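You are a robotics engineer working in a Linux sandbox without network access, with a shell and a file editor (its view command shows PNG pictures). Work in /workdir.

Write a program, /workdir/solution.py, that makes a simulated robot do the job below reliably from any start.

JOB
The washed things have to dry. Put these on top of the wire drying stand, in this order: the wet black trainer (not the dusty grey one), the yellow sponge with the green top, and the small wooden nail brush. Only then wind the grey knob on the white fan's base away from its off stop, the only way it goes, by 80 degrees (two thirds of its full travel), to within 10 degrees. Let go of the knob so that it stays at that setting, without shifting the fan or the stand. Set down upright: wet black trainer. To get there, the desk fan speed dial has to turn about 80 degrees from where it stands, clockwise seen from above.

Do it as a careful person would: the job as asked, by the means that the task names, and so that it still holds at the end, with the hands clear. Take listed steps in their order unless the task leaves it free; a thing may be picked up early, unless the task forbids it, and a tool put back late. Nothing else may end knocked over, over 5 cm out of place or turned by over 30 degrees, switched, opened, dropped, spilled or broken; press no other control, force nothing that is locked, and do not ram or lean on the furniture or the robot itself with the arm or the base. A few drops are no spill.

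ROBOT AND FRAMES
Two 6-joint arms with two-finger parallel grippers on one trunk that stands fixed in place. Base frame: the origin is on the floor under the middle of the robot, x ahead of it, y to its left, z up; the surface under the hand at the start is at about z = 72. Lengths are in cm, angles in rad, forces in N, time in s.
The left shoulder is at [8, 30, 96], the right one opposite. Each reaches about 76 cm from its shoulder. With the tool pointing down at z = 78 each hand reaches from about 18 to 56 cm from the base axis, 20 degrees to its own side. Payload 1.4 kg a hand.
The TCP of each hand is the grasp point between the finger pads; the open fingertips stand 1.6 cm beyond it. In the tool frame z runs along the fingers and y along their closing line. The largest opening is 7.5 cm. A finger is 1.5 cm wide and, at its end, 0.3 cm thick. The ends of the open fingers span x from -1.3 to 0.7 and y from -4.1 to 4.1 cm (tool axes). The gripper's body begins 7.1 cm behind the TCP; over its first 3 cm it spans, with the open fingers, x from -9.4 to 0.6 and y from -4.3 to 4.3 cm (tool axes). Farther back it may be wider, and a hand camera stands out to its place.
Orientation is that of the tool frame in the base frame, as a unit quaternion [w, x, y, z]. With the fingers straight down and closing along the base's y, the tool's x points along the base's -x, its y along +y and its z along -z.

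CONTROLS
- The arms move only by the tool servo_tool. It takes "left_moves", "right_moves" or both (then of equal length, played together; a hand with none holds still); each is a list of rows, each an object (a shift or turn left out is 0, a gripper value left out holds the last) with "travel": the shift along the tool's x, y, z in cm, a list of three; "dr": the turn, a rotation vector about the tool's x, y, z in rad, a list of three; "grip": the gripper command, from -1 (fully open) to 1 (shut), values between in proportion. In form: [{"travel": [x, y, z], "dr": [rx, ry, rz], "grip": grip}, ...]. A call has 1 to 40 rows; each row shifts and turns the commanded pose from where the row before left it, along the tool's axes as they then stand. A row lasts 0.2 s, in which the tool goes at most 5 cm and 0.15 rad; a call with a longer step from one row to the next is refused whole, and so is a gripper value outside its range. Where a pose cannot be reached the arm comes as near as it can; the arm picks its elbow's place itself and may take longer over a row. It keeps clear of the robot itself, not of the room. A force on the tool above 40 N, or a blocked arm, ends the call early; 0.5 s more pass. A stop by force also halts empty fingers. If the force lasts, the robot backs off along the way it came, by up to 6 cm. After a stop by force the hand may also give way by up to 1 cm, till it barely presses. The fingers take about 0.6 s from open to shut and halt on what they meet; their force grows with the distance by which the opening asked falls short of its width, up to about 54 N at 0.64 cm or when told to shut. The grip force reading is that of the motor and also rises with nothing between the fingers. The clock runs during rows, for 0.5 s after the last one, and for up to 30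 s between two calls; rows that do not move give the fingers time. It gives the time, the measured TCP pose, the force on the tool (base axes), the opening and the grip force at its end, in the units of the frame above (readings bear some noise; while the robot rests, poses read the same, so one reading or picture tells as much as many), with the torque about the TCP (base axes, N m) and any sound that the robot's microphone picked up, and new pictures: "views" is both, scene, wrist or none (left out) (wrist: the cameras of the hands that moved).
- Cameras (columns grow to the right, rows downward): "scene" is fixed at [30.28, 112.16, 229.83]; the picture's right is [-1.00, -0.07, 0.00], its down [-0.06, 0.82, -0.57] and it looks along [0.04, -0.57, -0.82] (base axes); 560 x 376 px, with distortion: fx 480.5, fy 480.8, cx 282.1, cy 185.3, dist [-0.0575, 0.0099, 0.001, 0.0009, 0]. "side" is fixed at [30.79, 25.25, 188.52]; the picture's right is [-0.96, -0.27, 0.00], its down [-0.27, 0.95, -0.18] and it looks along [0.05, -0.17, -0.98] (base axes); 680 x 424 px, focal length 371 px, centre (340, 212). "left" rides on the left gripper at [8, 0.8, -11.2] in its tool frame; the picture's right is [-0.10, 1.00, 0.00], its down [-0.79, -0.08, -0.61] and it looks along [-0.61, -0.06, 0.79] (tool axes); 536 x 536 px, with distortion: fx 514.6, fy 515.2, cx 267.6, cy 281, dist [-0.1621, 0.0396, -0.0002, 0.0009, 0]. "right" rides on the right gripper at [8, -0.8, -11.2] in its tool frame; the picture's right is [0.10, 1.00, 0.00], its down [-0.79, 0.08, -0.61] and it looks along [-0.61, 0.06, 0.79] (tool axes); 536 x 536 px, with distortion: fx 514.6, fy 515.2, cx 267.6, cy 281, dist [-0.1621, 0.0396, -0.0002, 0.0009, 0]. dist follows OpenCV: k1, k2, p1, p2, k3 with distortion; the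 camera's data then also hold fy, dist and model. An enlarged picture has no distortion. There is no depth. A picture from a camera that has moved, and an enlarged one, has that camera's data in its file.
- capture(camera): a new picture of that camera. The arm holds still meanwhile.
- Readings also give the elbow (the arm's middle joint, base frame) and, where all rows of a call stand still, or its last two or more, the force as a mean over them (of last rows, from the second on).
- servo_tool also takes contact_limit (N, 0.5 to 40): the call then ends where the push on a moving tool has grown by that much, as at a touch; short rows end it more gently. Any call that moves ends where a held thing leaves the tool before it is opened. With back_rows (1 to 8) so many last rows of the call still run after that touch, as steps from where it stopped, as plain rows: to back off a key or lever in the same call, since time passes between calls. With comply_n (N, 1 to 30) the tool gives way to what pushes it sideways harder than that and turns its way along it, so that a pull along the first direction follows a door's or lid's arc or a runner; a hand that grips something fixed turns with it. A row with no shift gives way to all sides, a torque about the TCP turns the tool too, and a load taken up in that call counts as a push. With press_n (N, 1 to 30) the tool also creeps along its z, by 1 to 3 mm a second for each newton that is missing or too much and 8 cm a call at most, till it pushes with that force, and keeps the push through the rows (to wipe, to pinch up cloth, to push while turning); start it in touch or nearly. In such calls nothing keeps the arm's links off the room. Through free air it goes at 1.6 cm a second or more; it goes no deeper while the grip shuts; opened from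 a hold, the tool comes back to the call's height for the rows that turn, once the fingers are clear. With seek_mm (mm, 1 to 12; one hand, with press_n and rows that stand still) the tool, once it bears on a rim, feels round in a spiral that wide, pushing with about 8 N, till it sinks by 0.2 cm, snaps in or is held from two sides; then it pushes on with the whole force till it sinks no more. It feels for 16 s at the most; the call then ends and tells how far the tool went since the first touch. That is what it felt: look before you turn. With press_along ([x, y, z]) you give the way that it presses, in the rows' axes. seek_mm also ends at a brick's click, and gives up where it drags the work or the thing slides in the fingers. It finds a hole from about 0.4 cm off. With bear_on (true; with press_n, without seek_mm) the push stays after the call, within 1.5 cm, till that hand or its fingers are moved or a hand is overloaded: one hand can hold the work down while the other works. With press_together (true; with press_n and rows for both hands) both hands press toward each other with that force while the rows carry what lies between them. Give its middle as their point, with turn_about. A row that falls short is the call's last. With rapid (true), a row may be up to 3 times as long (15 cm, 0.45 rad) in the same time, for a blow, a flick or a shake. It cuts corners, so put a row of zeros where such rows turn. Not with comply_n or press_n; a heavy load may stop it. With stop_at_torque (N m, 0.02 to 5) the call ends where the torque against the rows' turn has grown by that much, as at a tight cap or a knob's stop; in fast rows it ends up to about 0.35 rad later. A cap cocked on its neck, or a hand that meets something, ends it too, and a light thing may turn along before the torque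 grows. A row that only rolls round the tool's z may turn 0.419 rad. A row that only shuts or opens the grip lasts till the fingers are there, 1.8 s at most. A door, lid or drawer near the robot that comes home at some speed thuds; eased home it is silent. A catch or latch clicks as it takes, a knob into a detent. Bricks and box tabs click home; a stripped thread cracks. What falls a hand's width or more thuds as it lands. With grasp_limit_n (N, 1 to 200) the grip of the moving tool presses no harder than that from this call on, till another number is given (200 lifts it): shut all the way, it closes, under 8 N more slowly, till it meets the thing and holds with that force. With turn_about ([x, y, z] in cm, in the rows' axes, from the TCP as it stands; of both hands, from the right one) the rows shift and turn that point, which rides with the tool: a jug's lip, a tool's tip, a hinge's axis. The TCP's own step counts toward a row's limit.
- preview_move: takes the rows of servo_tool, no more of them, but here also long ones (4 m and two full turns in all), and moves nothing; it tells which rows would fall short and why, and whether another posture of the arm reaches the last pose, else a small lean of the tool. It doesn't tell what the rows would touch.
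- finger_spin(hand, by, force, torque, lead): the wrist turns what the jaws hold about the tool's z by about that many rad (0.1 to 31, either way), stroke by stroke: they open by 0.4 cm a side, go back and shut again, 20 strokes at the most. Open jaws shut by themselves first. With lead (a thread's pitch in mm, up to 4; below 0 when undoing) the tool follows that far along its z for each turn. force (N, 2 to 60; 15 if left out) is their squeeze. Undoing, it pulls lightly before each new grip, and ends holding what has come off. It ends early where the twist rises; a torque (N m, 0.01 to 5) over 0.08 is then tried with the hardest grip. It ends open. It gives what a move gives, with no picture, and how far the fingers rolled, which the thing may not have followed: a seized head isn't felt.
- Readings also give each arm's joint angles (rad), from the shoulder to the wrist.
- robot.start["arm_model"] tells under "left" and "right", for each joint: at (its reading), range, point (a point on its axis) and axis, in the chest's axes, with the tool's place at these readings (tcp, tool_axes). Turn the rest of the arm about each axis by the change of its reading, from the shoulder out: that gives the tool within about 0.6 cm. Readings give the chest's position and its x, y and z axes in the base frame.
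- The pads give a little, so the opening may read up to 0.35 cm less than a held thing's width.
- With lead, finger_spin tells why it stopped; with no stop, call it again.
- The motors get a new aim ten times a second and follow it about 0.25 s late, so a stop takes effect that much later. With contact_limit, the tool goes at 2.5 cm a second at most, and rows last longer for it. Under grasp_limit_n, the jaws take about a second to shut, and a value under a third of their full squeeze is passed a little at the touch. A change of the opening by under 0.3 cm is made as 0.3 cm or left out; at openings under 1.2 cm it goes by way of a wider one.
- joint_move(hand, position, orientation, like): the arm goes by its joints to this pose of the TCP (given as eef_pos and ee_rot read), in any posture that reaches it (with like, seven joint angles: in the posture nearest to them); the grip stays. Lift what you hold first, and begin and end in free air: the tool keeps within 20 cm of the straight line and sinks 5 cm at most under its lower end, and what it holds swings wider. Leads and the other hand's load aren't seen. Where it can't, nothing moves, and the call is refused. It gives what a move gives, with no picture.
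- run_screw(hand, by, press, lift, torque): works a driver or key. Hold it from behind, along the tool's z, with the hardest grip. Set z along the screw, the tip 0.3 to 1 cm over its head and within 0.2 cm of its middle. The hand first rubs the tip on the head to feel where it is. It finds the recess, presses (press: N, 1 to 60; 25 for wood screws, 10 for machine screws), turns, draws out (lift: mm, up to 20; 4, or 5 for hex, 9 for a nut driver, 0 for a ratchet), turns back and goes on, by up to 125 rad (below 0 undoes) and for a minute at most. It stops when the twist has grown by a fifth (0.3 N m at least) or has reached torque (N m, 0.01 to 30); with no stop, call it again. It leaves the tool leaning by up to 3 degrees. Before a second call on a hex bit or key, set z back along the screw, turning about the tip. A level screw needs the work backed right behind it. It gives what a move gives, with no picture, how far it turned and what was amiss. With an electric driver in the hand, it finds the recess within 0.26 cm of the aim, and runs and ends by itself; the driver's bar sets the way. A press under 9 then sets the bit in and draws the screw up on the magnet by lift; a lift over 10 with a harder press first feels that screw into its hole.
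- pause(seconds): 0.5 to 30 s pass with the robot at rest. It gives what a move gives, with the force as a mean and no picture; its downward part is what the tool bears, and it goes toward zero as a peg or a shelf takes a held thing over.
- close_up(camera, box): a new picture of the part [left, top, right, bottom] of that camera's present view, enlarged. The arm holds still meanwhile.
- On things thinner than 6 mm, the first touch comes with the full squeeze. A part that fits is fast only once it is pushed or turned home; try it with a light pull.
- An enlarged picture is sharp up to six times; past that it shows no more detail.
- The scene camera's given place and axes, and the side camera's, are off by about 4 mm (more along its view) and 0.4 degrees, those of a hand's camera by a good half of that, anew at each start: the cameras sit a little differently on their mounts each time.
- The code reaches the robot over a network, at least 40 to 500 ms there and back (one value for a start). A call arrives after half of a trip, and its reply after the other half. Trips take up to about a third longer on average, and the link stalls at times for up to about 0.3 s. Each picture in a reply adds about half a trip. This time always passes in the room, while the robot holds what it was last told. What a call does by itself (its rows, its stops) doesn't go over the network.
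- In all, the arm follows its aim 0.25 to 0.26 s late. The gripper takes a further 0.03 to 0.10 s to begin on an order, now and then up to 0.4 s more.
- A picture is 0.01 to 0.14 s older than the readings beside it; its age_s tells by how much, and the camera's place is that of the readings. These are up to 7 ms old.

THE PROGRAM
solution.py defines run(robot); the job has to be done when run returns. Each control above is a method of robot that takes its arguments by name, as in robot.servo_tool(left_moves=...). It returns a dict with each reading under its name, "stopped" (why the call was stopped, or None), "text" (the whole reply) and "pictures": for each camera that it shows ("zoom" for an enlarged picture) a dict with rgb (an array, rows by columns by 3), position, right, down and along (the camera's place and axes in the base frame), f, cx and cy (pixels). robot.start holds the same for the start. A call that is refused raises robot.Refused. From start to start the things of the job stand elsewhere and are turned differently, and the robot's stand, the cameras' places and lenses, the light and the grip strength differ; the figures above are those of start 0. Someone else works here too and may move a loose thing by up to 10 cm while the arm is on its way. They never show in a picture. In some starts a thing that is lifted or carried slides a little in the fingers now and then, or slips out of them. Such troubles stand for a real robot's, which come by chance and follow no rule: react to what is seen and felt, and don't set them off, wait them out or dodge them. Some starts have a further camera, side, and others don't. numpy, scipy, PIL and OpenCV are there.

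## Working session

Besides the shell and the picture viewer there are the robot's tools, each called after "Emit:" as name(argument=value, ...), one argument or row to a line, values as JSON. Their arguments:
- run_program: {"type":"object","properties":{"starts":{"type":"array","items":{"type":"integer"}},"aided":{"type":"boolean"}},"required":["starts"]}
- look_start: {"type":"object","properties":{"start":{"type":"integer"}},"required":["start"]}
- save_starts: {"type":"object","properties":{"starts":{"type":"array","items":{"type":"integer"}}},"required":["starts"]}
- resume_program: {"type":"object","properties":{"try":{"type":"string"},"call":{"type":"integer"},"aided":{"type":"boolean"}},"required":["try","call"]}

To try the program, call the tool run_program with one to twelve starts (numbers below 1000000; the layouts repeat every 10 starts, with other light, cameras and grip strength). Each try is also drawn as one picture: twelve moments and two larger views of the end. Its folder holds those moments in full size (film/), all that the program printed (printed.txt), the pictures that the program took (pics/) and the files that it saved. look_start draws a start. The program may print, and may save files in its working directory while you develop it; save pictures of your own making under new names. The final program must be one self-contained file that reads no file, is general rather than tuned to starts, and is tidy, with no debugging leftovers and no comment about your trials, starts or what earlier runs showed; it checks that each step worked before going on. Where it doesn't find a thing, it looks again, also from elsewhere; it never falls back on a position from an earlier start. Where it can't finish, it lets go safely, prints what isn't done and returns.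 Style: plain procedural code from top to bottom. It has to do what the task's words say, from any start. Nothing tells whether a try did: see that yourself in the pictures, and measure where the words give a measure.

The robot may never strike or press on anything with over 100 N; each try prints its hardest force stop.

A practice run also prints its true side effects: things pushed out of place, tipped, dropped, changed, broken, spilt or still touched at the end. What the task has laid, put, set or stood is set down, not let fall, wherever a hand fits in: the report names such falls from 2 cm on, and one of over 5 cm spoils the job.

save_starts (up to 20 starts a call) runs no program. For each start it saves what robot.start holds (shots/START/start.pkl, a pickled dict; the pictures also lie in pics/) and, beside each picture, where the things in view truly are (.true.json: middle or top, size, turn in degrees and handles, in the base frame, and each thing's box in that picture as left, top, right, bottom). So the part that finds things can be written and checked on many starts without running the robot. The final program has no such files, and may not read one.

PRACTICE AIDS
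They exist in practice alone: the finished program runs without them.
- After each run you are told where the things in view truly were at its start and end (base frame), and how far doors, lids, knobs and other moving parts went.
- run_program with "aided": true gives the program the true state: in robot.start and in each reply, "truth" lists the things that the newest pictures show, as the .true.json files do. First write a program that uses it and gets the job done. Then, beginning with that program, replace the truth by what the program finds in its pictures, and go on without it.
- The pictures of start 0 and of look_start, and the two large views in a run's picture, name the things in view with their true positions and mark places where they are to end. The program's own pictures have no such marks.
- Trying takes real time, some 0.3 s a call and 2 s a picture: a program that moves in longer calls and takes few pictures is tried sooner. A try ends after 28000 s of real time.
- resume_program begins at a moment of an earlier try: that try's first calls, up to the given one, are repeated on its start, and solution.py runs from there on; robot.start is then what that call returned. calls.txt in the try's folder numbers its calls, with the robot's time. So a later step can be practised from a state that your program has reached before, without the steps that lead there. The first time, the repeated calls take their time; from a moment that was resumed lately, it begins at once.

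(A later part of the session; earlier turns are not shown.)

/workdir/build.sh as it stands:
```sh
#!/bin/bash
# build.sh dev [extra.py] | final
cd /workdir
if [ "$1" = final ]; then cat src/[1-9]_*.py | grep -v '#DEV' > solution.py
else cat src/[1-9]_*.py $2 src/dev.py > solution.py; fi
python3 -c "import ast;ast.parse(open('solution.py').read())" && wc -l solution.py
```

```bash
cd /workdir; cat src/6_job.py
```

```text
# ---------------------------------------------------------------- the three things

SQUEEZE = {"trainer": 200, "sponge": 6, "brush": 10}
ALONG_TOP = (0.4, 0.7, 0, 0, 0, 0.05)  # Steps of a fit from close by that keeps a thing's height.


def withdraw(world, grip, opening):
    """Open the fingers and lift them off a thing.

    The sponge may catch on a tip and come along: shutting the fingers tells, and frees it.
    """
    hand = grip.hand
    for _ in range(3):
        set_fingers(world, hand, opening)
        at = station(world, hand)
        move(world, hand, [backed(at, 4.4)], 0.8)
        if grip.name != "sponge":
            break
        if set_fingers(world, hand, 0, grasp_limit_n=SQUEEZE["sponge"]) < 0.3:
            break
        press_down(world, hand, LOW)
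        ease_off(world, hand)
    set_fingers(world, hand, opening)
    move(world, hand, [backed(at, LOW), backed(at, HOVER)], 0.8)


def still_held(world):
    """Whether the thing is still between the fingers; if it is gone, note where it was lost."""
    held = world.held
    if (world.readings[held.hand + "_grip_width"] > 0.6 * held.width
            or set_fingers(world, held.hand, 0) > 0.25):
        return True
    world.places[held.name] = tool_place(station(world, held.hand)) @ held.in_hand
    world.places[held.name][2, 3] = TABLE_Z
    world.held = None
    return False


def sideways_error(world, grip, target, on_thing):
    """From just over a thing, see how far aside the target lies; None if the thing isn't seen."""
    name, hand, picture = grip.name, grip.hand, snap(world, grip.hand)
    steps = (0.3, 0.3, 0.4, 0, 0, 0.05)
    place, quality = fit_near(world, name, world.places[name], [picture], steps)
    if quality < FAIR:
        return None
    view = make_view(world, picture, station(world, hand)[:3], 6.5, 400)
    across = tool_axes(target)[:, 1]
    goal = (place @ on_thing)[:3, 3] - camera_error(world, hand, view, "open fingers")
    log('   centre off %.2f'%((goal - target[:3]) @ across)) #DEV
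    return (target[:3] - goal) @ across * across


def come_down(world, grip, misses):
    """Bring the open fingers round the thing, looking on the way; return the station reached.

    Return None if the thing isn't seen near its place, or the hand is held up. After misses the
    hand's camera is trusted further, since a thing that fell may rest on another one.
    """
    name, hand, target = grip.name, grip.hand, grip.station
    on_thing = np.linalg.inv(world.places[name]) @ tool_place(target)
    doubt = min(misses, 3) + (2.4 if name == "trainer" else 3.5)
    rise = 0.6 + min(misses, 3) * (1.0 if name == "trainer" else 0.3)
    set_fingers(world, hand, OPEN)
    if not travel(world, hand, backed(target, HOVER), slack=0.8):
        return None
    for height, steps in ((HOVER, (1, 1, 0.6, 0, 0, 0.1)), (LOW, ALONG_TOP)):
        if height == LOW:
            move(world, hand, [backed(target, LOW + 0.6)], 1.0)
            move(world, hand, [backed(target, LOW)], 1.0)
        if look_again(world, name, hand, steps) > doubt:
            return None
        target = station_of(world.places[name] @ on_thing)
        swing = 0.07 * max(grip.clear, 0.7)
        target[2] = grip.station[2] + np.clip(target[2] - grip.station[2], 0, rise)
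        target[3] = grip.station[3] + np.clip(wrap(target[3] - grip.station[3]), -swing, swing)
    set_fingers(world, hand, grip.opening)
    barely_fits, across = grip.opening == OPEN, tool_axes(target)[:, 1]
    for _ in range(5):
        # Coming down the same way each time, the joints lag the same, so the correction holds.
        move(world, hand, [backed(target, height) for height in (OVER + 2.8, LOW, OVER)], 1.0)
        error = sideways_error(world, grip, target, on_thing) if barely_fits else 0
        if error is None:
            return None
        target[:3] -= error
        aside = (station(world, hand) - backed(target, OVER))[:3] @ across
        log('   aside %.2f'%aside) #DEV
        if abs(aside) < (0.15 if barely_fits else 0.4):
            break
    stopped = follow(world, hand, [backed(target, OVER), target], 0.8, contact_limit=14)
    bearing_on = stopped or world.readings[hand + "_wrist_force"][2] >= 7
    if not bearing_on and station(world, hand)[2] > target[2] + 0.5:
        move(world, hand, [target], 0.8, contact_limit=14)
    log('   target',_st(target)) #DEV
    arrived = np.linalg.norm((station(world, hand) - target)[:3]) <= 1.5
    if arrived and barely_fits:
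        arrived = look_again(world, name, hand, (0.3, 0.3, 0.4, 0, 0, 0), 0.22) < np.inf
    if not arrived:
        world.handled.add(name)  # A finger may have tipped it.
        return None
    return target


def let_go(world):
    held, world.held = world.held, None
    world.places[held.name] = tool_place(station(world, held.hand)) @ held.in_hand
    withdraw(world, held, release_opening(held))


def put_down(world, depth):
    """Set the held thing down on whatever is below it."""
    press_down(world, world.held.hand, depth)
    ease_off(world, world.held.hand)
    let_go(world)


def put_back(world):
    """Return the held thing to where it was taken, so that another grip can be tried."""
    held = world.held
    world.failed[held.hand].append(held.station)
    heights = [LOW] if held.name == "trainer" else [HOVER, LOW, 2.5]
    if travel(world, held.hand, backed(held.station, heights[0]), slack=0.8):
        move(world, held.hand, [backed(held.station, height) for height in heights], 1.0)
    if still_held(world):
        put_down(world, 30)


def shut_on(world, grip):
    """Shut the fingers; return their opening if it is what this grip should give, or else 0."""
    width = set_fingers(world, grip.hand, 0, grasp_limit_n=min(20, SQUEEZE[grip.name]))
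    if width > 0.3:
        world.handled.add(grip.name)
    if SQUEEZE[grip.name] > 20:
        width = set_fingers(world, grip.hand, 0, grasp_limit_n=SQUEEZE[grip.name])
    return width if 0.55 * grip.width < width < grip.width + 0.9 else 0


def pick_up(world, grip, misses):
    """Take the thing and lift it a little; return whether it is held."""
    name, hand = grip.name, grip.hand
    target = come_down(world, grip, misses)
    width = 0 if target is None else shut_on(world, grip)
    if width:
        world.held = grip
        if not is_upright(world.places.pop(name)) and abs(grip.station[4]) > 20 * DEG:
            # So rolled a hand may lose it. Drawn aside first, it has more room for the next try.
            aside = target + 1.7 * (backed(target, LOW) - target) * [1, 1, 0, 0, 0, 0]
            move(world, hand, [aside], 0.5)
        reach(world, hand, [backed(target, LOW)], 1.0, slack=1.0)
    if not width or not still_held(world):
        world.failed[hand].append(grip.station)
        withdraw(world, grip, max(grip.opening, world.readings[hand + "_grip_width"]))
        return False
    if world.readings[hand + "_grip_width"] < 0.75 * width and misses < 3:
        put_down(world, LOW + 2)  # It has slid to the fingertips and must be taken anew.
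        return False
    if name != "trainer":
        move(world, hand, [backed(target, HOVER)], 1.5)  # The way in is known to be clear.
    return still_held(world)


def turn_over(world, spot):
    """Set the held thing down on the table so that it comes to lie the right way up."""
    held, height = world.held, SAG[world.held.name] + 3.7
    arrived = travel(world, held.hand, raised(spot.station, height), slack=0.8)
    if not still_held(world):
        return
    if not arrived:
        put_back(world)
        return
    press_down(world, held.hand, 30)
    if held.vaults:
        # It stands on end now. Take it anew near its top, and so lightly that it can swivel.
        log('   on end',_st(station(world, held.hand)),'planned',_st(spot.station)) #DEV
        ease_off(world, held.hand)
        set_fingers(world, held.hand, held.width + 0.6)
        reach(world, held.hand, [spot.station], 0.8)
        if set_fingers(world, held.hand, 0, grasp_limit_n=4) > 1:
            move(world, held.hand, vault(spot.station), 0.7, contact_limit=25)
    let_go(world)


def set_on_stand(world, spot):
    """Carry the held thing over its spot, lower it by feel and let go; return whether it did."""
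    held = world.held
    height = SAG[held.name] + 3.7
    for _ in range(4):
        arrived = travel(world, held.hand, raised(spot.station, height), slack=0.8)
        if not still_held(world):
            return False
        if check_on(world, "stand") and arrived:
            press_down(world, held.hand, height + 2.5)
            if held.name == "trainer" and station(world, held.hand)[2] > spot.station[2] + 2.5:
                # Only its toe may be down. Held loosely, it swings level.
                log('   loosen %.1f'%(station(world, held.hand)[2] - spot.station[2])) #DEV
                set_fingers(world, held.hand, 0, grasp_limit_n=8)
                press_down(world, held.hand, height + 2.5)
                set_fingers(world, held.hand, 0, grasp_limit_n=SQUEEZE["trainer"])
            if not still_held(world):
                return False
            if -2.5 < station(world, held.hand)[2] - spot.station[2] < height - 1:
                ease_off(world, held.hand)
                let_go(world)
                world.places[held.name] = spot.place
                return True
            move(world, held.hand, [raised(spot.station, height + 1.5)], 1.0)
        spot = plan_spot(world, [held])
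        if not spot:
            break
    put_back(world)
    return False


def is_on_stand(world, name):
    place = world.places[name]
    middle = middle_of(name, place)
    return middle[2] > STAND_Z and stand_margin(world, middle) > 1 and is_upright(place)


def put_on_stand(world, name):
    """Go on till the thing has been set down on the stand and is seen to lie there, upright."""
    misses = 0
    for _ in range(12):
        grips = clear_grips(world, name)
        on_stand = grips and is_upright(world.places[name]) and plan_spot(world, grips)
        spot = on_stand or grips and plan_righting(world, grips)
        taken = spot and pick_up(world, spot.grip, misses)
        if taken and not on_stand:
            turn_over(world, spot)
            find(world, [name])
        elif taken and set_on_stand(world, spot):
            # Seen from the fixed cameras, the trainer may hide the small things.
            seen = name != "trainer" and look_again(world, name, spot.grip.hand, ALONG_TOP) < 3.5
            park(world)
            if look_again(world, name, least=0.22) == np.inf and not seen:
                find(world, [name])
            if is_on_stand(world, name):
                return
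        else:
            misses += 1
            if misses > 2:
                world.handled.add(name)
            find(world, [name], fixed=misses % 3 != 0)
    raise Unfinished(f"the {name} could not be taken, or did not stay on the stand")


# ---------------------------------------------------------------- the knob

def knob_place(fan, angle):
    return fan @ place_at(KNOB, turn(-UP * angle * DEG))


def face_knob(world, outlook):
    """Go to an outlook before the knob; return whether the hand got there."""
    return any(travel(world, "right", knob_station(world.places["fan"], *outlook, swing), slack=0.6)
               for swing in (0, 10, -10))


def look_at_fan(world, least):
    """Fit the fan's foot with the right hand's camera; return how far off it was, if it is seen."""
    fan, steps = world.places["fan"], (1, 1, 1.5, 0.04, 0.04, 0.1)
    place, quality = fit_near(world, "foot", fan, [snap(world, "right")], steps)
    if quality < least:
        return np.inf
    world.places["fan"] = place
    return np.linalg.norm(apply(place, KNOB) - apply(fan, KNOB))


def read_knob(world, expected):
    """The knob's angle in degrees, clockwise from pointing at the fan's stem."""
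    for _ in range(4):
        moved = look_at_fan(world, GOOD) if face_knob(world, KNOB_FAR) else np.inf
        if moved == np.inf:
            find(world, ["fan"])
        if moved > 2.5:
            continue
        fan = world.places["fan"]
        guesses = [knob_place(fan, expected + off) for off in (0, -25, 25, -50)]
        centre = middle_of("knob", guesses[0])
        view = make_view(world, snap(world, "right", centre, 4), centre, VIEW_RADII["knob"], 400)
        knob, quality = fit(world, [view], "knob", guesses, (0.3, 0.3, 0.6, 0, 0, 0.2))
        if quality > GOOD:
            return -bearing((np.linalg.inv(fan) @ knob)[:3, 0]) / DEG
    raise Unfinished("the knob's setting cannot be seen")


def sight_knob(world, angle):
    """See the knob and the fingertips in one picture, which cancels the camera's own error.

    Return the fan's place as the hand has to take it, or None if the knob isn't there.
    """
    fan = world.places["fan"]
    guess = knob_place(fan, angle)
    centre = middle_of("knob", guess)
    view = make_view(world, snap(world, "right", centre, 5.5), centre, 4.4, 400)
    view.valid[:] = True
    knob, _ = fit(world, [view], "profile", [guess], (0.3, 0.3, 0.4, 0, 0, 0))
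    shift = (knob - guess)[:3, 3] - camera_error(world, "right", view, "fingers")
    log('   sight',(shift@fan[:3,:3]).round(2),'dark %.2f'%grade_of(view, ["dark"])[paint(view, "profile", knob) > 0].mean()) #DEV
    if grade_of(view, ["dark"])[paint(view, "profile", knob) > 0].mean() < 0.2:
        return None
    return place_at(shift, np.eye(3)) @ fan


def wind_knob(world, angle, goal):
    """Turn the knob from one angle to about another.

    The fan's cage hangs over the knob, so the hand comes in low and turns it in short strokes.
    """
    hand, gap = "right", obstacles(world, without=("fan",))

    def at(pose, swing):
        return knob_station(world.places["fan"], *pose, swing)

    def clearance(swing):
        stations = np.array([at(KNOB_GRIP, swing), at(KNOB_ENTRY, swing)])
        return min(2.0, room(gap, hand, stations, hand_balls(KNOB_OPENING))) - abs(swing) / 30

    middle = max((0, 4, -4), key=lambda swing: min(clearance(swing - 10), clearance(swing + 10)))
    entry = max((middle, middle + 8, middle - 8), key=clearance)
    strokes = int(np.ceil(abs(goal - angle) / 21))
    sweep = (goal - angle) / strokes + np.sign(goal - angle)  # The soft joints lose a little of it.
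    set_fingers(world, hand, KNOB_OPENING)
    fan = None if reach(world, hand, [at(KNOB_ENTRY, entry)], 1.2) else sight_knob(world, angle)
    if fan is not None:
        world.places["fan"] = fan
        stroke = [at(KNOB_GRIP, middle + share * sweep) for share in np.linspace(0.5, -0.5, 5)]
        stopped = (reach(world, hand, [at(KNOB_ABOVE, entry)], 0.5)
                   or reach(world, hand, stroke[:1], 0.5))
        for left in reversed(range(strokes)):
            if stopped or not 2.5 < set_fingers(world, hand, 0, grasp_limit_n=7) < 3.7:
                break
            stopped = follow(world, hand, stroke, 0.7)
            set_fingers(world, hand, KNOB_OPENING)
            if left and not stopped:
                stopped = follow(world, hand, stroke[::-1], 1.0)
                if np.linalg.norm((station(world, hand) - stroke[0])[:3]) > 0.4:
                    stopped = move(world, hand, stroke[:1], 0.5)
        set_fingers(world, hand, KNOB_OPENING)
        move(world, hand, [at(KNOB_ABOVE, entry), at(KNOB_ENTRY, entry)], 0.8)
    move(world, hand, [at(KNOB_NEAR, 0)], 1.2)
    set_fingers(world, hand, OPEN)


def set_knob(world, by):
    set_fingers(world, "right", OPEN)
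    angle = read_knob(world, 0)
    goal = angle + by
    for tolerance in (4, 4, 5, 5, 6, 7):
        if face_knob(world, KNOB_NEAR) and not 1.5 < look_at_fan(world, FAIR) < np.inf:
            wind_knob(world, angle, goal)
        angle = read_knob(world, goal)
        if abs(goal - angle) < tolerance:
            return
    raise Unfinished(f"the knob stands {abs(goal - angle):.0f} degrees off its setting")


# ---------------------------------------------------------------- the job

def run(robot):
    world = SimpleNamespace(robot=robot, readings=robot.start, places={}, held=None,
                            handled=set(), failed={hand: [] for hand in SHOULDERS})
    to_do = [f"{name} on the stand" for name in THINGS] + ["knob set"]
    try:
        for hand in PARKED:
            move(world, hand, [raised(station(world, hand), 7), PARKED[hand]])
        find(world, ["fan", "stand", *THINGS])
        for name in THINGS:
            put_on_stand(world, name)
            to_do.pop(0)
        for name in THINGS:
            if not check_on(world, name) and not is_on_stand(world, name):
                to_do.insert(0, f"{name} on the stand")
                put_on_stand(world, name)
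                to_do.pop(0)
        set_knob(world, 80)
        print("Done: trainer, sponge and brush are on the stand, and the knob is set.")
    except (Unfinished, robot.Refused) as reason:
        print(f"Not done: {', '.join(to_do)} ({reason}).")
    if world.held:
        put_down(world, 30)
    park(world)
```

Emit:
resume_program(
  try="082_start258",
  call=227,
  aided=true,
)

```text
start 258: the program ran to its end; ended at 755 s after 150 calls; force stops 0; side effects: none; picture: runs/094_start258/film.png
truly, at the start (base frame, cm): wet trainer middle [36.9, 36.9, 77.5], turned 47.0 degrees; wire drying stand top [49.9, 3.6, 84.8], turned 176.0 degrees; sponge middle [30.0, -29.0, 73.6]; nail brush middle [24.9, 5.3, 73.7], turned 91.0 degrees; desk fan speed dial middle [56.3, -28.2, 76.7], turned to 0.0 degrees (shut 0.0, open 120.0); wire drying stand middle [49.9, 3.6, 78.4], turned 176.0 degrees; desk fan vanes middle [58.5, -30.0, 98.5], turned to -0.6 degrees (shut 0.0, open 180.0); desk fan middle [61.7, -32.6, 91.9], turned -129.0 degrees
truly, at the end (base frame, cm): wet trainer middle [52.1, 9.0, 90.3], turned -15.0 degrees; wire drying stand top [51.6, 3.2, 84.8], turned 176.0 degrees; sponge middle [47.1, -2.6, 86.4]; nail brush middle [56.8, -3.7, 86.5], turned -28.0 degrees; desk fan speed dial middle [56.3, -28.2, 76.7], turned to 0.0 degrees (shut 0.0, open 120.0); desk fan vanes middle [58.5, -30.0, 98.5], turned to -0.6 degrees (shut 0.0, open 180.0); desk fan middle [61.7, -32.6, 91.9], turned -129.0 degrees
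truly, parts that move: desk fan speed dial turns from 0 (shut) to 120 (open) degrees: 0 at the start, 0 to 0 on the way, 0 at the end; desk fan vanes turns from 0 (shut) to 180 (open) degrees: -0.6 at the start, -0.6 to -0.6 on the way, -0.6 at the end
fan [ 61. -32.  72.] False
stand [50.7  3.  72. ] True
trainer [51.2  9.1 84.8] False
sponge [46.1 -2.4 84.8] False
```

```bash
cd /workdir; cp -r src src_v41; ./build.sh dev; cat sm.sh
```

```text
1623 solution.py
for d in runs/$1*; do echo -n "${d#runs/}: "; awk '/fit foot/{exit} 1' $d/log.txt | grep -E "== plan|STOP|grip 1.00|thud|search|NONE|Error" | awk '/== plan/{printf "%s%s ", substr($3,1,2), ($4=="None"?"-NONE":"")} /search/{printf "s%s%s ", substr($2,1,1), substr($5,2)} /grip 1.00/{printf "(%s) ", $13} /left the/{printf "LEFT "} /STOP/{printf "STOP "} /thud/{printf "THUD "} /path NONE/{printf "NOPATH "} /Error/{printf "ERROR "}'; grep READ $d/log.txt | awk '{printf "|%s/%s", $2,$4}'; echo; done
```

Emit:
run_program(
  starts=[260,261,262,263,264,265,266,267,268,269,278,288],
  aided=true,
)

```text
start 260: the program ran to its end; ended at 264 s after 144 calls; force stops 0; side effects: none; picture: runs/095_start260/film.png
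truly, at the start (base frame, cm): wet trainer middle [39.6, 39.9, 77.5], turned -78.0 degrees; wire drying stand top [57.4, 5.8, 84.8], turned -154.0 degrees; sponge middle [38.1, -32.7, 73.6]; nail brush middle [31.5, 12.0, 73.7], turned 63.0 degrees; desk fan speed dial middle [61.3, -28.2, 76.7], turned to 0.0 degrees (shut 0.0, open 120.0); desk fan vanes middle [63.5, -30.0, 98.5], turned to -0.6 degrees (shut 0.0, open 180.0); desk fan middle [66.7, -32.6, 91.9], turned -129.0 degrees; wire drying stand middle [57.4, 5.8, 78.4], turned -154.0 degrees
truly, at the end (base frame, cm): wet trainer middle [59.8, 8.9, 90.3], turned -35.0 degrees; wire drying stand top [57.4, 5.8, 84.8], turned -153.0 degrees; sponge middle [53.6, -2.8, 86.4]; nail brush middle [46.5, 6.5, 86.5], turned -82.0 degrees; desk fan speed dial middle [61.3, -28.2, 76.7], turned to 78.7 degrees (shut 0.0, open 120.0); desk fan vanes middle [63.5, -30.0, 98.5], turned to 80611.6 degrees (shut 0.0, open 180.0)
truly, parts that move: desk fan speed dial turns from 0 (shut) to 120 (open) degrees: 0 at the start, 0 to 78.7 on the way, 78.7 at the end; desk fan vanes turns from 0 (shut) to 180 (open) degrees: -0.6 at the start, -0.6 to 80611.6 on the way, 80611.6 at the end
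Done: trainer, sponge and brush are on the stand, and the knob is set.

start 261: the program ran to its end; ended at 298 s after 158 calls; force stops 0; side effects: none; picture: runs/095_start261/film.png
truly, at the start (base frame, cm): wet trainer middle [33.0, 32.4, 77.5], turned -66.0 degrees; wire drying stand top [58.2, 3.7, 84.8], turned -93.0 degrees; sponge middle [34.2, -17.0, 73.6]; nail brush middle [38.3, 10.6, 73.7], turned 118.0 degrees; desk fan speed dial middle [61.3, -28.2, 76.7], turned to 0.0 degrees (shut 0.0, open 120.0); desk fan vanes middle [63.5, -30.0, 98.5], turned to -0.6 degrees (shut 0.0, open 180.0); desk fan middle [66.7, -32.6, 91.9], turned -129.0 degrees; wire drying stand middle [58.2, 3.7, 78.4], turned -93.0 degrees
truly, at the end (base frame, cm): wet trainer middle [59.2, 9.8, 90.3], turned -51.0 degrees; wire drying stand top [58.2, 3.7, 84.8], turned -93.0 degrees; sponge middle [51.1, -5.5, 86.4]; nail brush middle [53.6, 1.8, 86.5], turned 152.0 degrees; desk fan speed dial middle [61.3, -28.2, 76.7], turned to 78.9 degrees (shut 0.0, open 120.0); desk fan vanes middle [63.5, -30.0, 98.5], turned to 90910.7 degrees (shut 0.0, open 180.0)
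truly, parts that move: desk fan speed dial turns from 0 (shut) to 120 (open) degrees: 0 at the start, 0 to 78.9 on the way, 78.9 at the end; desk fan vanes turns from 0 (shut) to 180 (open) degrees: -0.6 at the start, -0.6 to 90910.7 on the way, 90910.7 at the end
Done: trainer, sponge and brush are on the stand, and the knob is set.

start 262: the program ran to its end; ended at 314 s after 153 calls; force stops 0; side effects: none; picture: runs/095_start262/film.png
truly, at the start (base frame, cm): wet trainer middle [42.0, 41.7, 77.5], turned -95.0 degrees; wire drying stand top [60.4, 4.9, 84.8], turned -96.0 degrees; sponge middle [46.3, -22.0, 73.6]; nail brush middle [35.2, 1.8, 73.7], turned 12.0 degrees; desk fan speed dial middle [66.3, -28.2, 76.7], turned to 0.0 degrees (shut 0.0, open 120.0); desk fan vanes middle [68.5, -30.0, 98.5], turned to -0.6 degrees (shut 0.0, open 180.0); desk fan middle [71.7, -32.6, 91.9], turned -129.0 degrees; wire drying stand middle [60.4, 4.9, 78.4], turned -96.0 degrees
truly, at the end (base frame, cm): wet trainer middle [61.4, 14.4, 90.3], turned -20.0 degrees; wire drying stand top [60.4, 4.9, 84.8], turned -96.0 degrees; sponge middle [57.6, -3.9, 86.4]; nail brush middle [54.9, 4.6, 86.5], turned -38.0 degrees; desk fan speed dial middle [66.3, -28.1, 76.7], turned to 78.4 degrees (shut 0.0, open 120.0)
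truly, parts that move: desk fan speed dial turns from 0 (shut) to 120 (open) degrees: 0 at the start, 0 to 78.5 on the way, 78.4 at the end; desk fan vanes turns from 0 (shut) to 180 (open) degrees: -0.6 at the start, -0.6 to 72759.6 on the way, 72759.6 at the end
Done: trainer, sponge and brush are on the stand, and the knob is set.

start 263: the program ran to its end; ended at 349 s after 159 calls; force stops 0; side effects: none; picture: runs/095_start263/film.png
truly, at the start (base frame, cm): wet trainer middle [49.3, 30.1, 77.5], turned 180.0 degrees; wire drying stand top [58.8, 0.8, 84.8], turned -180.0 degrees; sponge middle [33.5, -22.6, 73.6]; nail brush middle [28.6, 0.5, 73.7], turned 42.0 degrees; desk fan speed dial middle [61.3, -28.2, 76.7], turned to 0.0 degrees (shut 0.0, open 120.0); desk fan vanes middle [63.5, -30.0, 98.5], turned to -0.6 degrees (shut 0.0, open 180.0); desk fan middle [66.7, -32.6, 91.9], turned -129.0 degrees; wire drying stand middle [58.8, 0.8, 78.4], turned -180.0 degrees
truly, at the end (base frame, cm): wet trainer middle [53.8, 6.9, 90.3], turned 154.0 degrees; wire drying stand top [58.8, 0.8, 84.8], turned -180.0 degrees; sponge middle [50.2, -2.7, 86.4]; nail brush middle [59.2, -5.9, 86.5], turned 31.0 degrees; desk fan speed dial middle [61.3, -28.2, 76.7], turned to 78.3 degrees (shut 0.0, open 120.0); desk fan vanes middle [63.5, -30.0, 98.5], turned to 100526.5 degrees (shut 0.0, open 180.0)
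truly, parts that move: desk fan speed dial turns from 0 (shut) to 120 (open) degrees: 0 at the start, 0 to 78.3 on the way, 78.3 at the end; desk fan vanes turns from 0 (shut) to 180 (open) degrees: -0.6 at the start, -0.6 to 100526 on the way, 100526 at the end
Done: trainer, sponge and brush are on the stand, and the knob is set.

start 264: the program ran to its end; ended at 285 s after 147 calls; force stops 0; side effects: none; picture: runs/095_start264/film.png
truly, at the start (base frame, cm): wet trainer middle [32.7, 36.1, 77.5], turned 26.0 degrees; wire drying stand top [53.4, -0.4, 84.8], turned 166.0 degrees; sponge middle [29.0, -14.1, 73.6]; nail brush middle [27.9, 9.2, 73.7], turned -127.0 degrees; desk fan speed dial middle [56.3, -33.2, 76.7], turned to 0.0 degrees (shut 0.0, open 120.0); desk fan vanes middle [58.5, -35.0, 98.5], turned to -0.6 degrees (shut 0.0, open 180.0); desk fan middle [61.7, -37.6, 91.9], turned -129.0 degrees; wire drying stand middle [53.4, -0.4, 78.4], turned 166.0 degrees; desk fan cord middle [76.3, -47.8, 73.2]
truly, at the end (base frame, cm): wet trainer middle [51.7, 9.1, 90.3], turned -18.0 degrees; wire drying stand top [53.5, -0.4, 84.8], turned 166.0 degrees; sponge middle [55.8, -7.9, 86.4]; nail brush middle [43.7, -5.8, 86.5], turned -70.0 degrees; desk fan speed dial middle [56.3, -33.1, 76.7], turned to 78.6 degrees (shut 0.0, open 120.0); desk fan vanes middle [58.5, -34.9, 98.5], turned to 87503.2 degrees (shut 0.0, open 180.0); desk fan middle [61.7, -37.6, 91.9], turned -130.0 degrees
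truly, parts that move: desk fan speed dial turns from 0 (shut) to 120 (open) degrees: 0 at the start, 0 to 78.6 on the way, 78.6 at the end; desk fan vanes turns from 0 (shut) to 180 (open) degrees: -0.6 at the start, -0.6 to 87503.2 on the way, 87503.2 at the end
Done: trainer, sponge and brush are on the stand, and the knob is set.

start 265: the program ran to its end; ended at 317 s after 170 calls; force stops 0; side effects: none; picture: runs/095_start265/film.png
truly, at the start (base frame, cm): wet trainer middle [51.5, 33.1, 77.5], turned -178.0 degrees; wire drying stand top [53.1, 4.3, 84.8], turned -80.0 degrees; sponge middle [38.5, -26.2, 73.6]; nail brush middle [29.2, 6.0, 73.7], turned 65.0 degrees; desk fan speed dial middle [61.3, -28.2, 76.7], turned to 0.0 degrees (shut 0.0, open 120.0); desk fan vanes middle [63.5, -30.0, 98.5], turned to -0.6 degrees (shut 0.0, open 180.0); desk fan middle [66.7, -32.6, 91.9], turned -129.0 degrees; wire drying stand middle [53.1, 4.3, 78.4], turned -80.0 degrees
truly, at the end (base frame, cm): wet trainer middle [51.4, 13.5, 90.3], turned -179.0 degrees; wire drying stand top [53.1, 4.3, 84.8], turned -80.0 degrees; sponge middle [58.6, -3.3, 86.4]; nail brush middle [46.3, -3.8, 86.5], turned 87.0 degrees; desk fan speed dial middle [61.3, -28.2, 76.7], turned to 83.5 degrees (shut 0.0, open 120.0); desk fan vanes middle [63.5, -30.0, 98.5], turned to 185678.9 degrees (shut 0.0, open 180.0)
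truly, parts that move: desk fan speed dial turns from 0 (shut) to 120 (open) degrees: 0 at the start, 0 to 83.5 on the way, 83.5 at the end; desk fan vanes turns from 0 (shut) to 180 (open) degrees: -0.6 at the start, -0.6 to 185679 on the way, 185679 at the end
Done: trainer, sponge and brush are on the stand, and the knob is set.

start 266: the program ran to its end; ended at 317 s after 142 calls; force stops 0; side effects: none; picture: runs/095_start266/film.png
truly, at the start (base frame, cm): wet trainer middle [53.0, 39.5, 77.5], turned 133.0 degrees; wire drying stand top [49.1, 2.7, 84.8], turned 91.0 degrees; sponge middle [29.5, -24.0, 73.6]; nail brush middle [29.2, 13.4, 73.7], turned -105.0 degrees; desk fan speed dial middle [61.3, -28.2, 76.7], turned to 0.0 degrees (shut 0.0, open 120.0); desk fan vanes middle [63.5, -30.0, 98.5], turned to -0.6 degrees (shut 0.0, open 180.0); desk fan middle [66.7, -32.6, 91.9], turned -129.0 degrees; wire drying stand middle [49.1, 2.7, 78.4], turned 91.0 degrees
truly, at the end (base frame, cm): wet trainer middle [49.5, 9.9, 90.3], turned -152.0 degrees; wire drying stand top [49.1, 2.7, 84.8], turned 91.0 degrees; sponge middle [54.6, -3.8, 86.4]; nail brush middle [42.1, -3.2, 86.5], turned 148.0 degrees; desk fan speed dial middle [61.3, -28.2, 76.7], turned to 79.9 degrees (shut 0.0, open 120.0); desk fan vanes middle [63.5, -30.0, 98.5], turned to 98280.4 degrees (shut 0.0, open 180.0)
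truly, parts that move: desk fan speed dial turns from 0 (shut) to 120 (open) degrees: 0 at the start, 0 to 79.9 on the way, 79.9 at the end; desk fan vanes turns from 0 (shut) to 180 (open) degrees: -0.6 at the start, -0.6 to 98280.4 on the way, 98280.4 at the end
Done: trainer, sponge and brush are on the stand, and the knob is set.

start 267: the program ran to its end; ended at 308 s after 156 calls; force stops 0; side effects: none; picture: runs/095_start267/film.png
truly, at the start (base frame, cm): wet trainer middle [43.2, 36.4, 77.5], turned 170.0 degrees; wire drying stand top [58.0, 5.5, 84.8], turned 83.0 degrees; sponge middle [44.2, -23.5, 73.6]; nail brush middle [36.4, 16.0, 73.7], turned 152.0 degrees; desk fan speed dial middle [66.3, -28.2, 76.7], turned to 0.0 degrees (shut 0.0, open 120.0); desk fan vanes middle [68.5, -30.0, 98.5], turned to -0.6 degrees (shut 0.0, open 180.0); wire drying stand middle [58.0, 5.5, 78.4], turned 83.0 degrees; desk fan middle [71.7, -32.6, 91.9], turned -129.0 degrees
truly, at the end (base frame, cm): wet trainer middle [55.0, 13.9, 90.3], turned 148.0 degrees; wire drying stand top [58.1, 5.5, 84.8], turned 83.0 degrees; sponge middle [61.9, -2.7, 86.4]; nail brush middle [51.5, 3.4, 86.5], turned -166.0 degrees; desk fan speed dial middle [66.3, -28.2, 76.7], turned to 77.8 degrees (shut 0.0, open 120.0)
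truly, parts that move: desk fan speed dial turns from 0 (shut) to 120 (open) degrees: 0 at the start, 0 to 77.8 on the way, 77.8 at the end; desk fan vanes turns from 0 (shut) to 180 (open) degrees: -0.6 at the start, -0.6 to 68567.9 on the way, 68567.9 at the end
Done: trainer, sponge and brush are on the stand, and the knob is set.

start 268: the program ran to its end; ended at 271 s after 147 calls; force stops 0; side effects: none; picture: runs/095_start268/film.png
truly, at the start (base frame, cm): wet trainer middle [36.9, 36.9, 77.5], turned 47.0 degrees; wire drying stand top [49.9, 3.6, 84.8], turned 176.0 degrees; sponge middle [30.0, -29.0, 73.6]; nail brush middle [24.9, 5.3, 73.7], turned 91.0 degrees; desk fan speed dial middle [56.3, -28.2, 76.7], turned to 0.0 degrees (shut 0.0, open 120.0); wire drying stand middle [49.9, 3.6, 78.4], turned 176.0 degrees; desk fan vanes middle [58.5, -30.0, 98.5], turned to -0.6 degrees (shut 0.0, open 180.0); desk fan middle [61.7, -32.6, 91.9], turned -129.0 degrees
truly, at the end (base frame, cm): wet trainer middle [56.2, 3.2, 90.3], turned -75.0 degrees; wire drying stand top [49.9, 3.6, 84.8], turned 176.0 degrees; sponge middle [45.6, -0.9, 86.4]; nail brush middle [41.5, 10.9, 86.5], turned -174.0 degrees; desk fan speed dial middle [56.3, -28.2, 76.7], turned to 78.8 degrees (shut 0.0, open 120.0); desk fan vanes middle [58.5, -30.0, 98.5], turned to 110695.8 degrees (shut 0.0, open 180.0); desk fan middle [61.7, -32.6, 91.9], turned -129.0 degrees
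truly, parts that move: desk fan speed dial turns from 0 (shut) to 120 (open) degrees: 0 at the start, 0 to 78.8 on the way, 78.8 at the end; desk fan vanes turns from 0 (shut) to 180 (open) degrees: -0.6 at the start, -0.6 to 110696 on the way, 110696 at the end
Done: trainer, sponge and brush are on the stand, and the knob is set.

start 269: the program ran to its end; ended at 276 s after 151 calls; force stops 0; side effects: none; picture: runs/095_start269/film.png
truly, at the start (base frame, cm): wet trainer middle [46.7, 40.6, 77.5], turned -136.0 degrees; wire drying stand top [51.6, 4.8, 84.8], turned 89.0 degrees; sponge middle [28.9, -14.9, 73.6]; nail brush middle [29.2, 14.9, 73.7], turned 52.0 degrees; desk fan speed dial middle [61.3, -28.2, 76.7], turned to 0.0 degrees (shut 0.0, open 120.0); desk fan vanes middle [63.5, -30.0, 98.5], turned to -0.6 degrees (shut 0.0, open 180.0); desk fan middle [66.7, -32.6, 91.9], turned -129.0 degrees; wire drying stand middle [51.6, 4.8, 78.4], turned 89.0 degrees
truly, at the end (base frame, cm): wet trainer middle [51.5, 11.3, 90.3], turned 153.0 degrees; wire drying stand top [51.6, 4.8, 84.8], turned 89.0 degrees; sponge middle [56.4, -3.8, 86.4]; nail brush middle [42.7, -3.8, 86.5], turned 79.0 degrees; desk fan speed dial middle [61.3, -28.2, 76.7], turned to 78.9 degrees (shut 0.0, open 120.0); desk fan vanes middle [63.5, -30.0, 98.5], turned to 85029.4 degrees (shut 0.0, open 180.0)
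truly, parts that move: desk fan speed dial turns from 0 (shut) to 120 (open) degrees: 0 at the start, 0 to 78.9 on the way, 78.9 at the end; desk fan vanes turns from 0 (shut) to 180 (open) degrees: -0.6 at the start, -0.6 to 85029.4 on the way, 85029.4 at the end
Done: trainer, sponge and brush are on the stand, and the knob is set.

start 278: the program ran to its end; ended at 287 s after 146 calls; force stops 0; side effects: none; picture: runs/095_start278/film.png
truly, at the start (base frame, cm): wet trainer middle [36.9, 36.9, 77.5], turned 47.0 degrees; wire drying stand top [49.9, 3.6, 84.8], turned 176.0 degrees; sponge middle [30.0, -29.0, 73.6]; nail brush middle [24.9, 5.3, 73.7], turned 91.0 degrees; desk fan speed dial middle [56.3, -28.2, 76.7], turned to 0.0 degrees (shut 0.0, open 120.0); wire drying stand middle [49.9, 3.6, 78.4], turned 176.0 degrees; desk fan vanes middle [58.5, -30.0, 98.5], turned to -0.6 degrees (shut 0.0, open 180.0); desk fan middle [61.7, -32.6, 91.9], turned -129.0 degrees
truly, at the end (base frame, cm): wet trainer middle [51.8, 9.1, 90.3], turned -19.0 degrees; wire drying stand top [49.9, 3.6, 84.8], turned 177.0 degrees; sponge middle [43.0, -1.1, 86.4]; nail brush middle [53.2, -4.2, 86.5], turned 21.0 degrees; desk fan speed dial middle [56.3, -28.2, 76.7], turned to 79.2 degrees (shut 0.0, open 120.0); desk fan vanes middle [58.5, -30.0, 98.5], turned to 115010.3 degrees (shut 0.0, open 180.0); desk fan middle [61.7, -32.6, 91.9], turned -129.0 degrees
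truly, parts that move: desk fan speed dial turns from 0 (shut) to 120 (open) degrees: 0 at the start, 0 to 79.2 on the way, 79.2 at the end; desk fan vanes turns from 0 (shut) to 180 (open) degrees: -0.6 at the start, -0.6 to 115010 on the way, 115010 at the end
Done: trainer, sponge and brush are on the stand, and the knob is set.

start 288: the program ran to its end; ended at 274 s after 142 calls; force stops 0; side effects: none; picture: runs/095_start288/film.png
truly, at the start (base frame, cm): wet trainer middle [36.9, 36.9, 77.5], turned 47.0 degrees; wire drying stand top [49.9, 3.6, 84.8], turned 176.0 degrees; sponge middle [30.0, -29.0, 73.6]; nail brush middle [24.9, 5.3, 73.7], turned 91.0 degrees; desk fan speed dial middle [56.3, -28.2, 76.7], turned to 0.0 degrees (shut 0.0, open 120.0); wire drying stand middle [49.9, 3.6, 78.4], turned 176.0 degrees; desk fan vanes middle [58.5, -30.0, 98.5], turned to -0.6 degrees (shut 0.0, open 180.0); desk fan middle [61.7, -32.6, 91.9], turned -129.0 degrees
truly, at the end (base frame, cm): wet trainer middle [53.8, 4.9, 90.3], turned -75.0 degrees; wire drying stand top [49.9, 3.6, 84.8], turned 177.0 degrees; sponge middle [42.4, -0.6, 86.4]; nail brush middle [40.9, 10.9, 86.5], turned 67.0 degrees; desk fan speed dial middle [56.4, -28.1, 76.7], turned to 78.9 degrees (shut 0.0, open 120.0); desk fan vanes middle [58.6, -29.9, 98.5], turned to 113622.6 degrees (shut 0.0, open 180.0); desk fan middle [61.8, -32.6, 91.9], turned -130.0 degrees
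truly, parts that move: desk fan speed dial turns from 0 (shut) to 120 (open) degrees: 0 at the start, 0 to 78.9 on the way, 78.9 at the end; desk fan vanes turns from 0 (shut) to 180 (open) degrees: -0.6 at the start, -0.6 to 113623 on the way, 113623 at the end
Done: trainer, sponge and brush are on the stand, and the knob is set.
```

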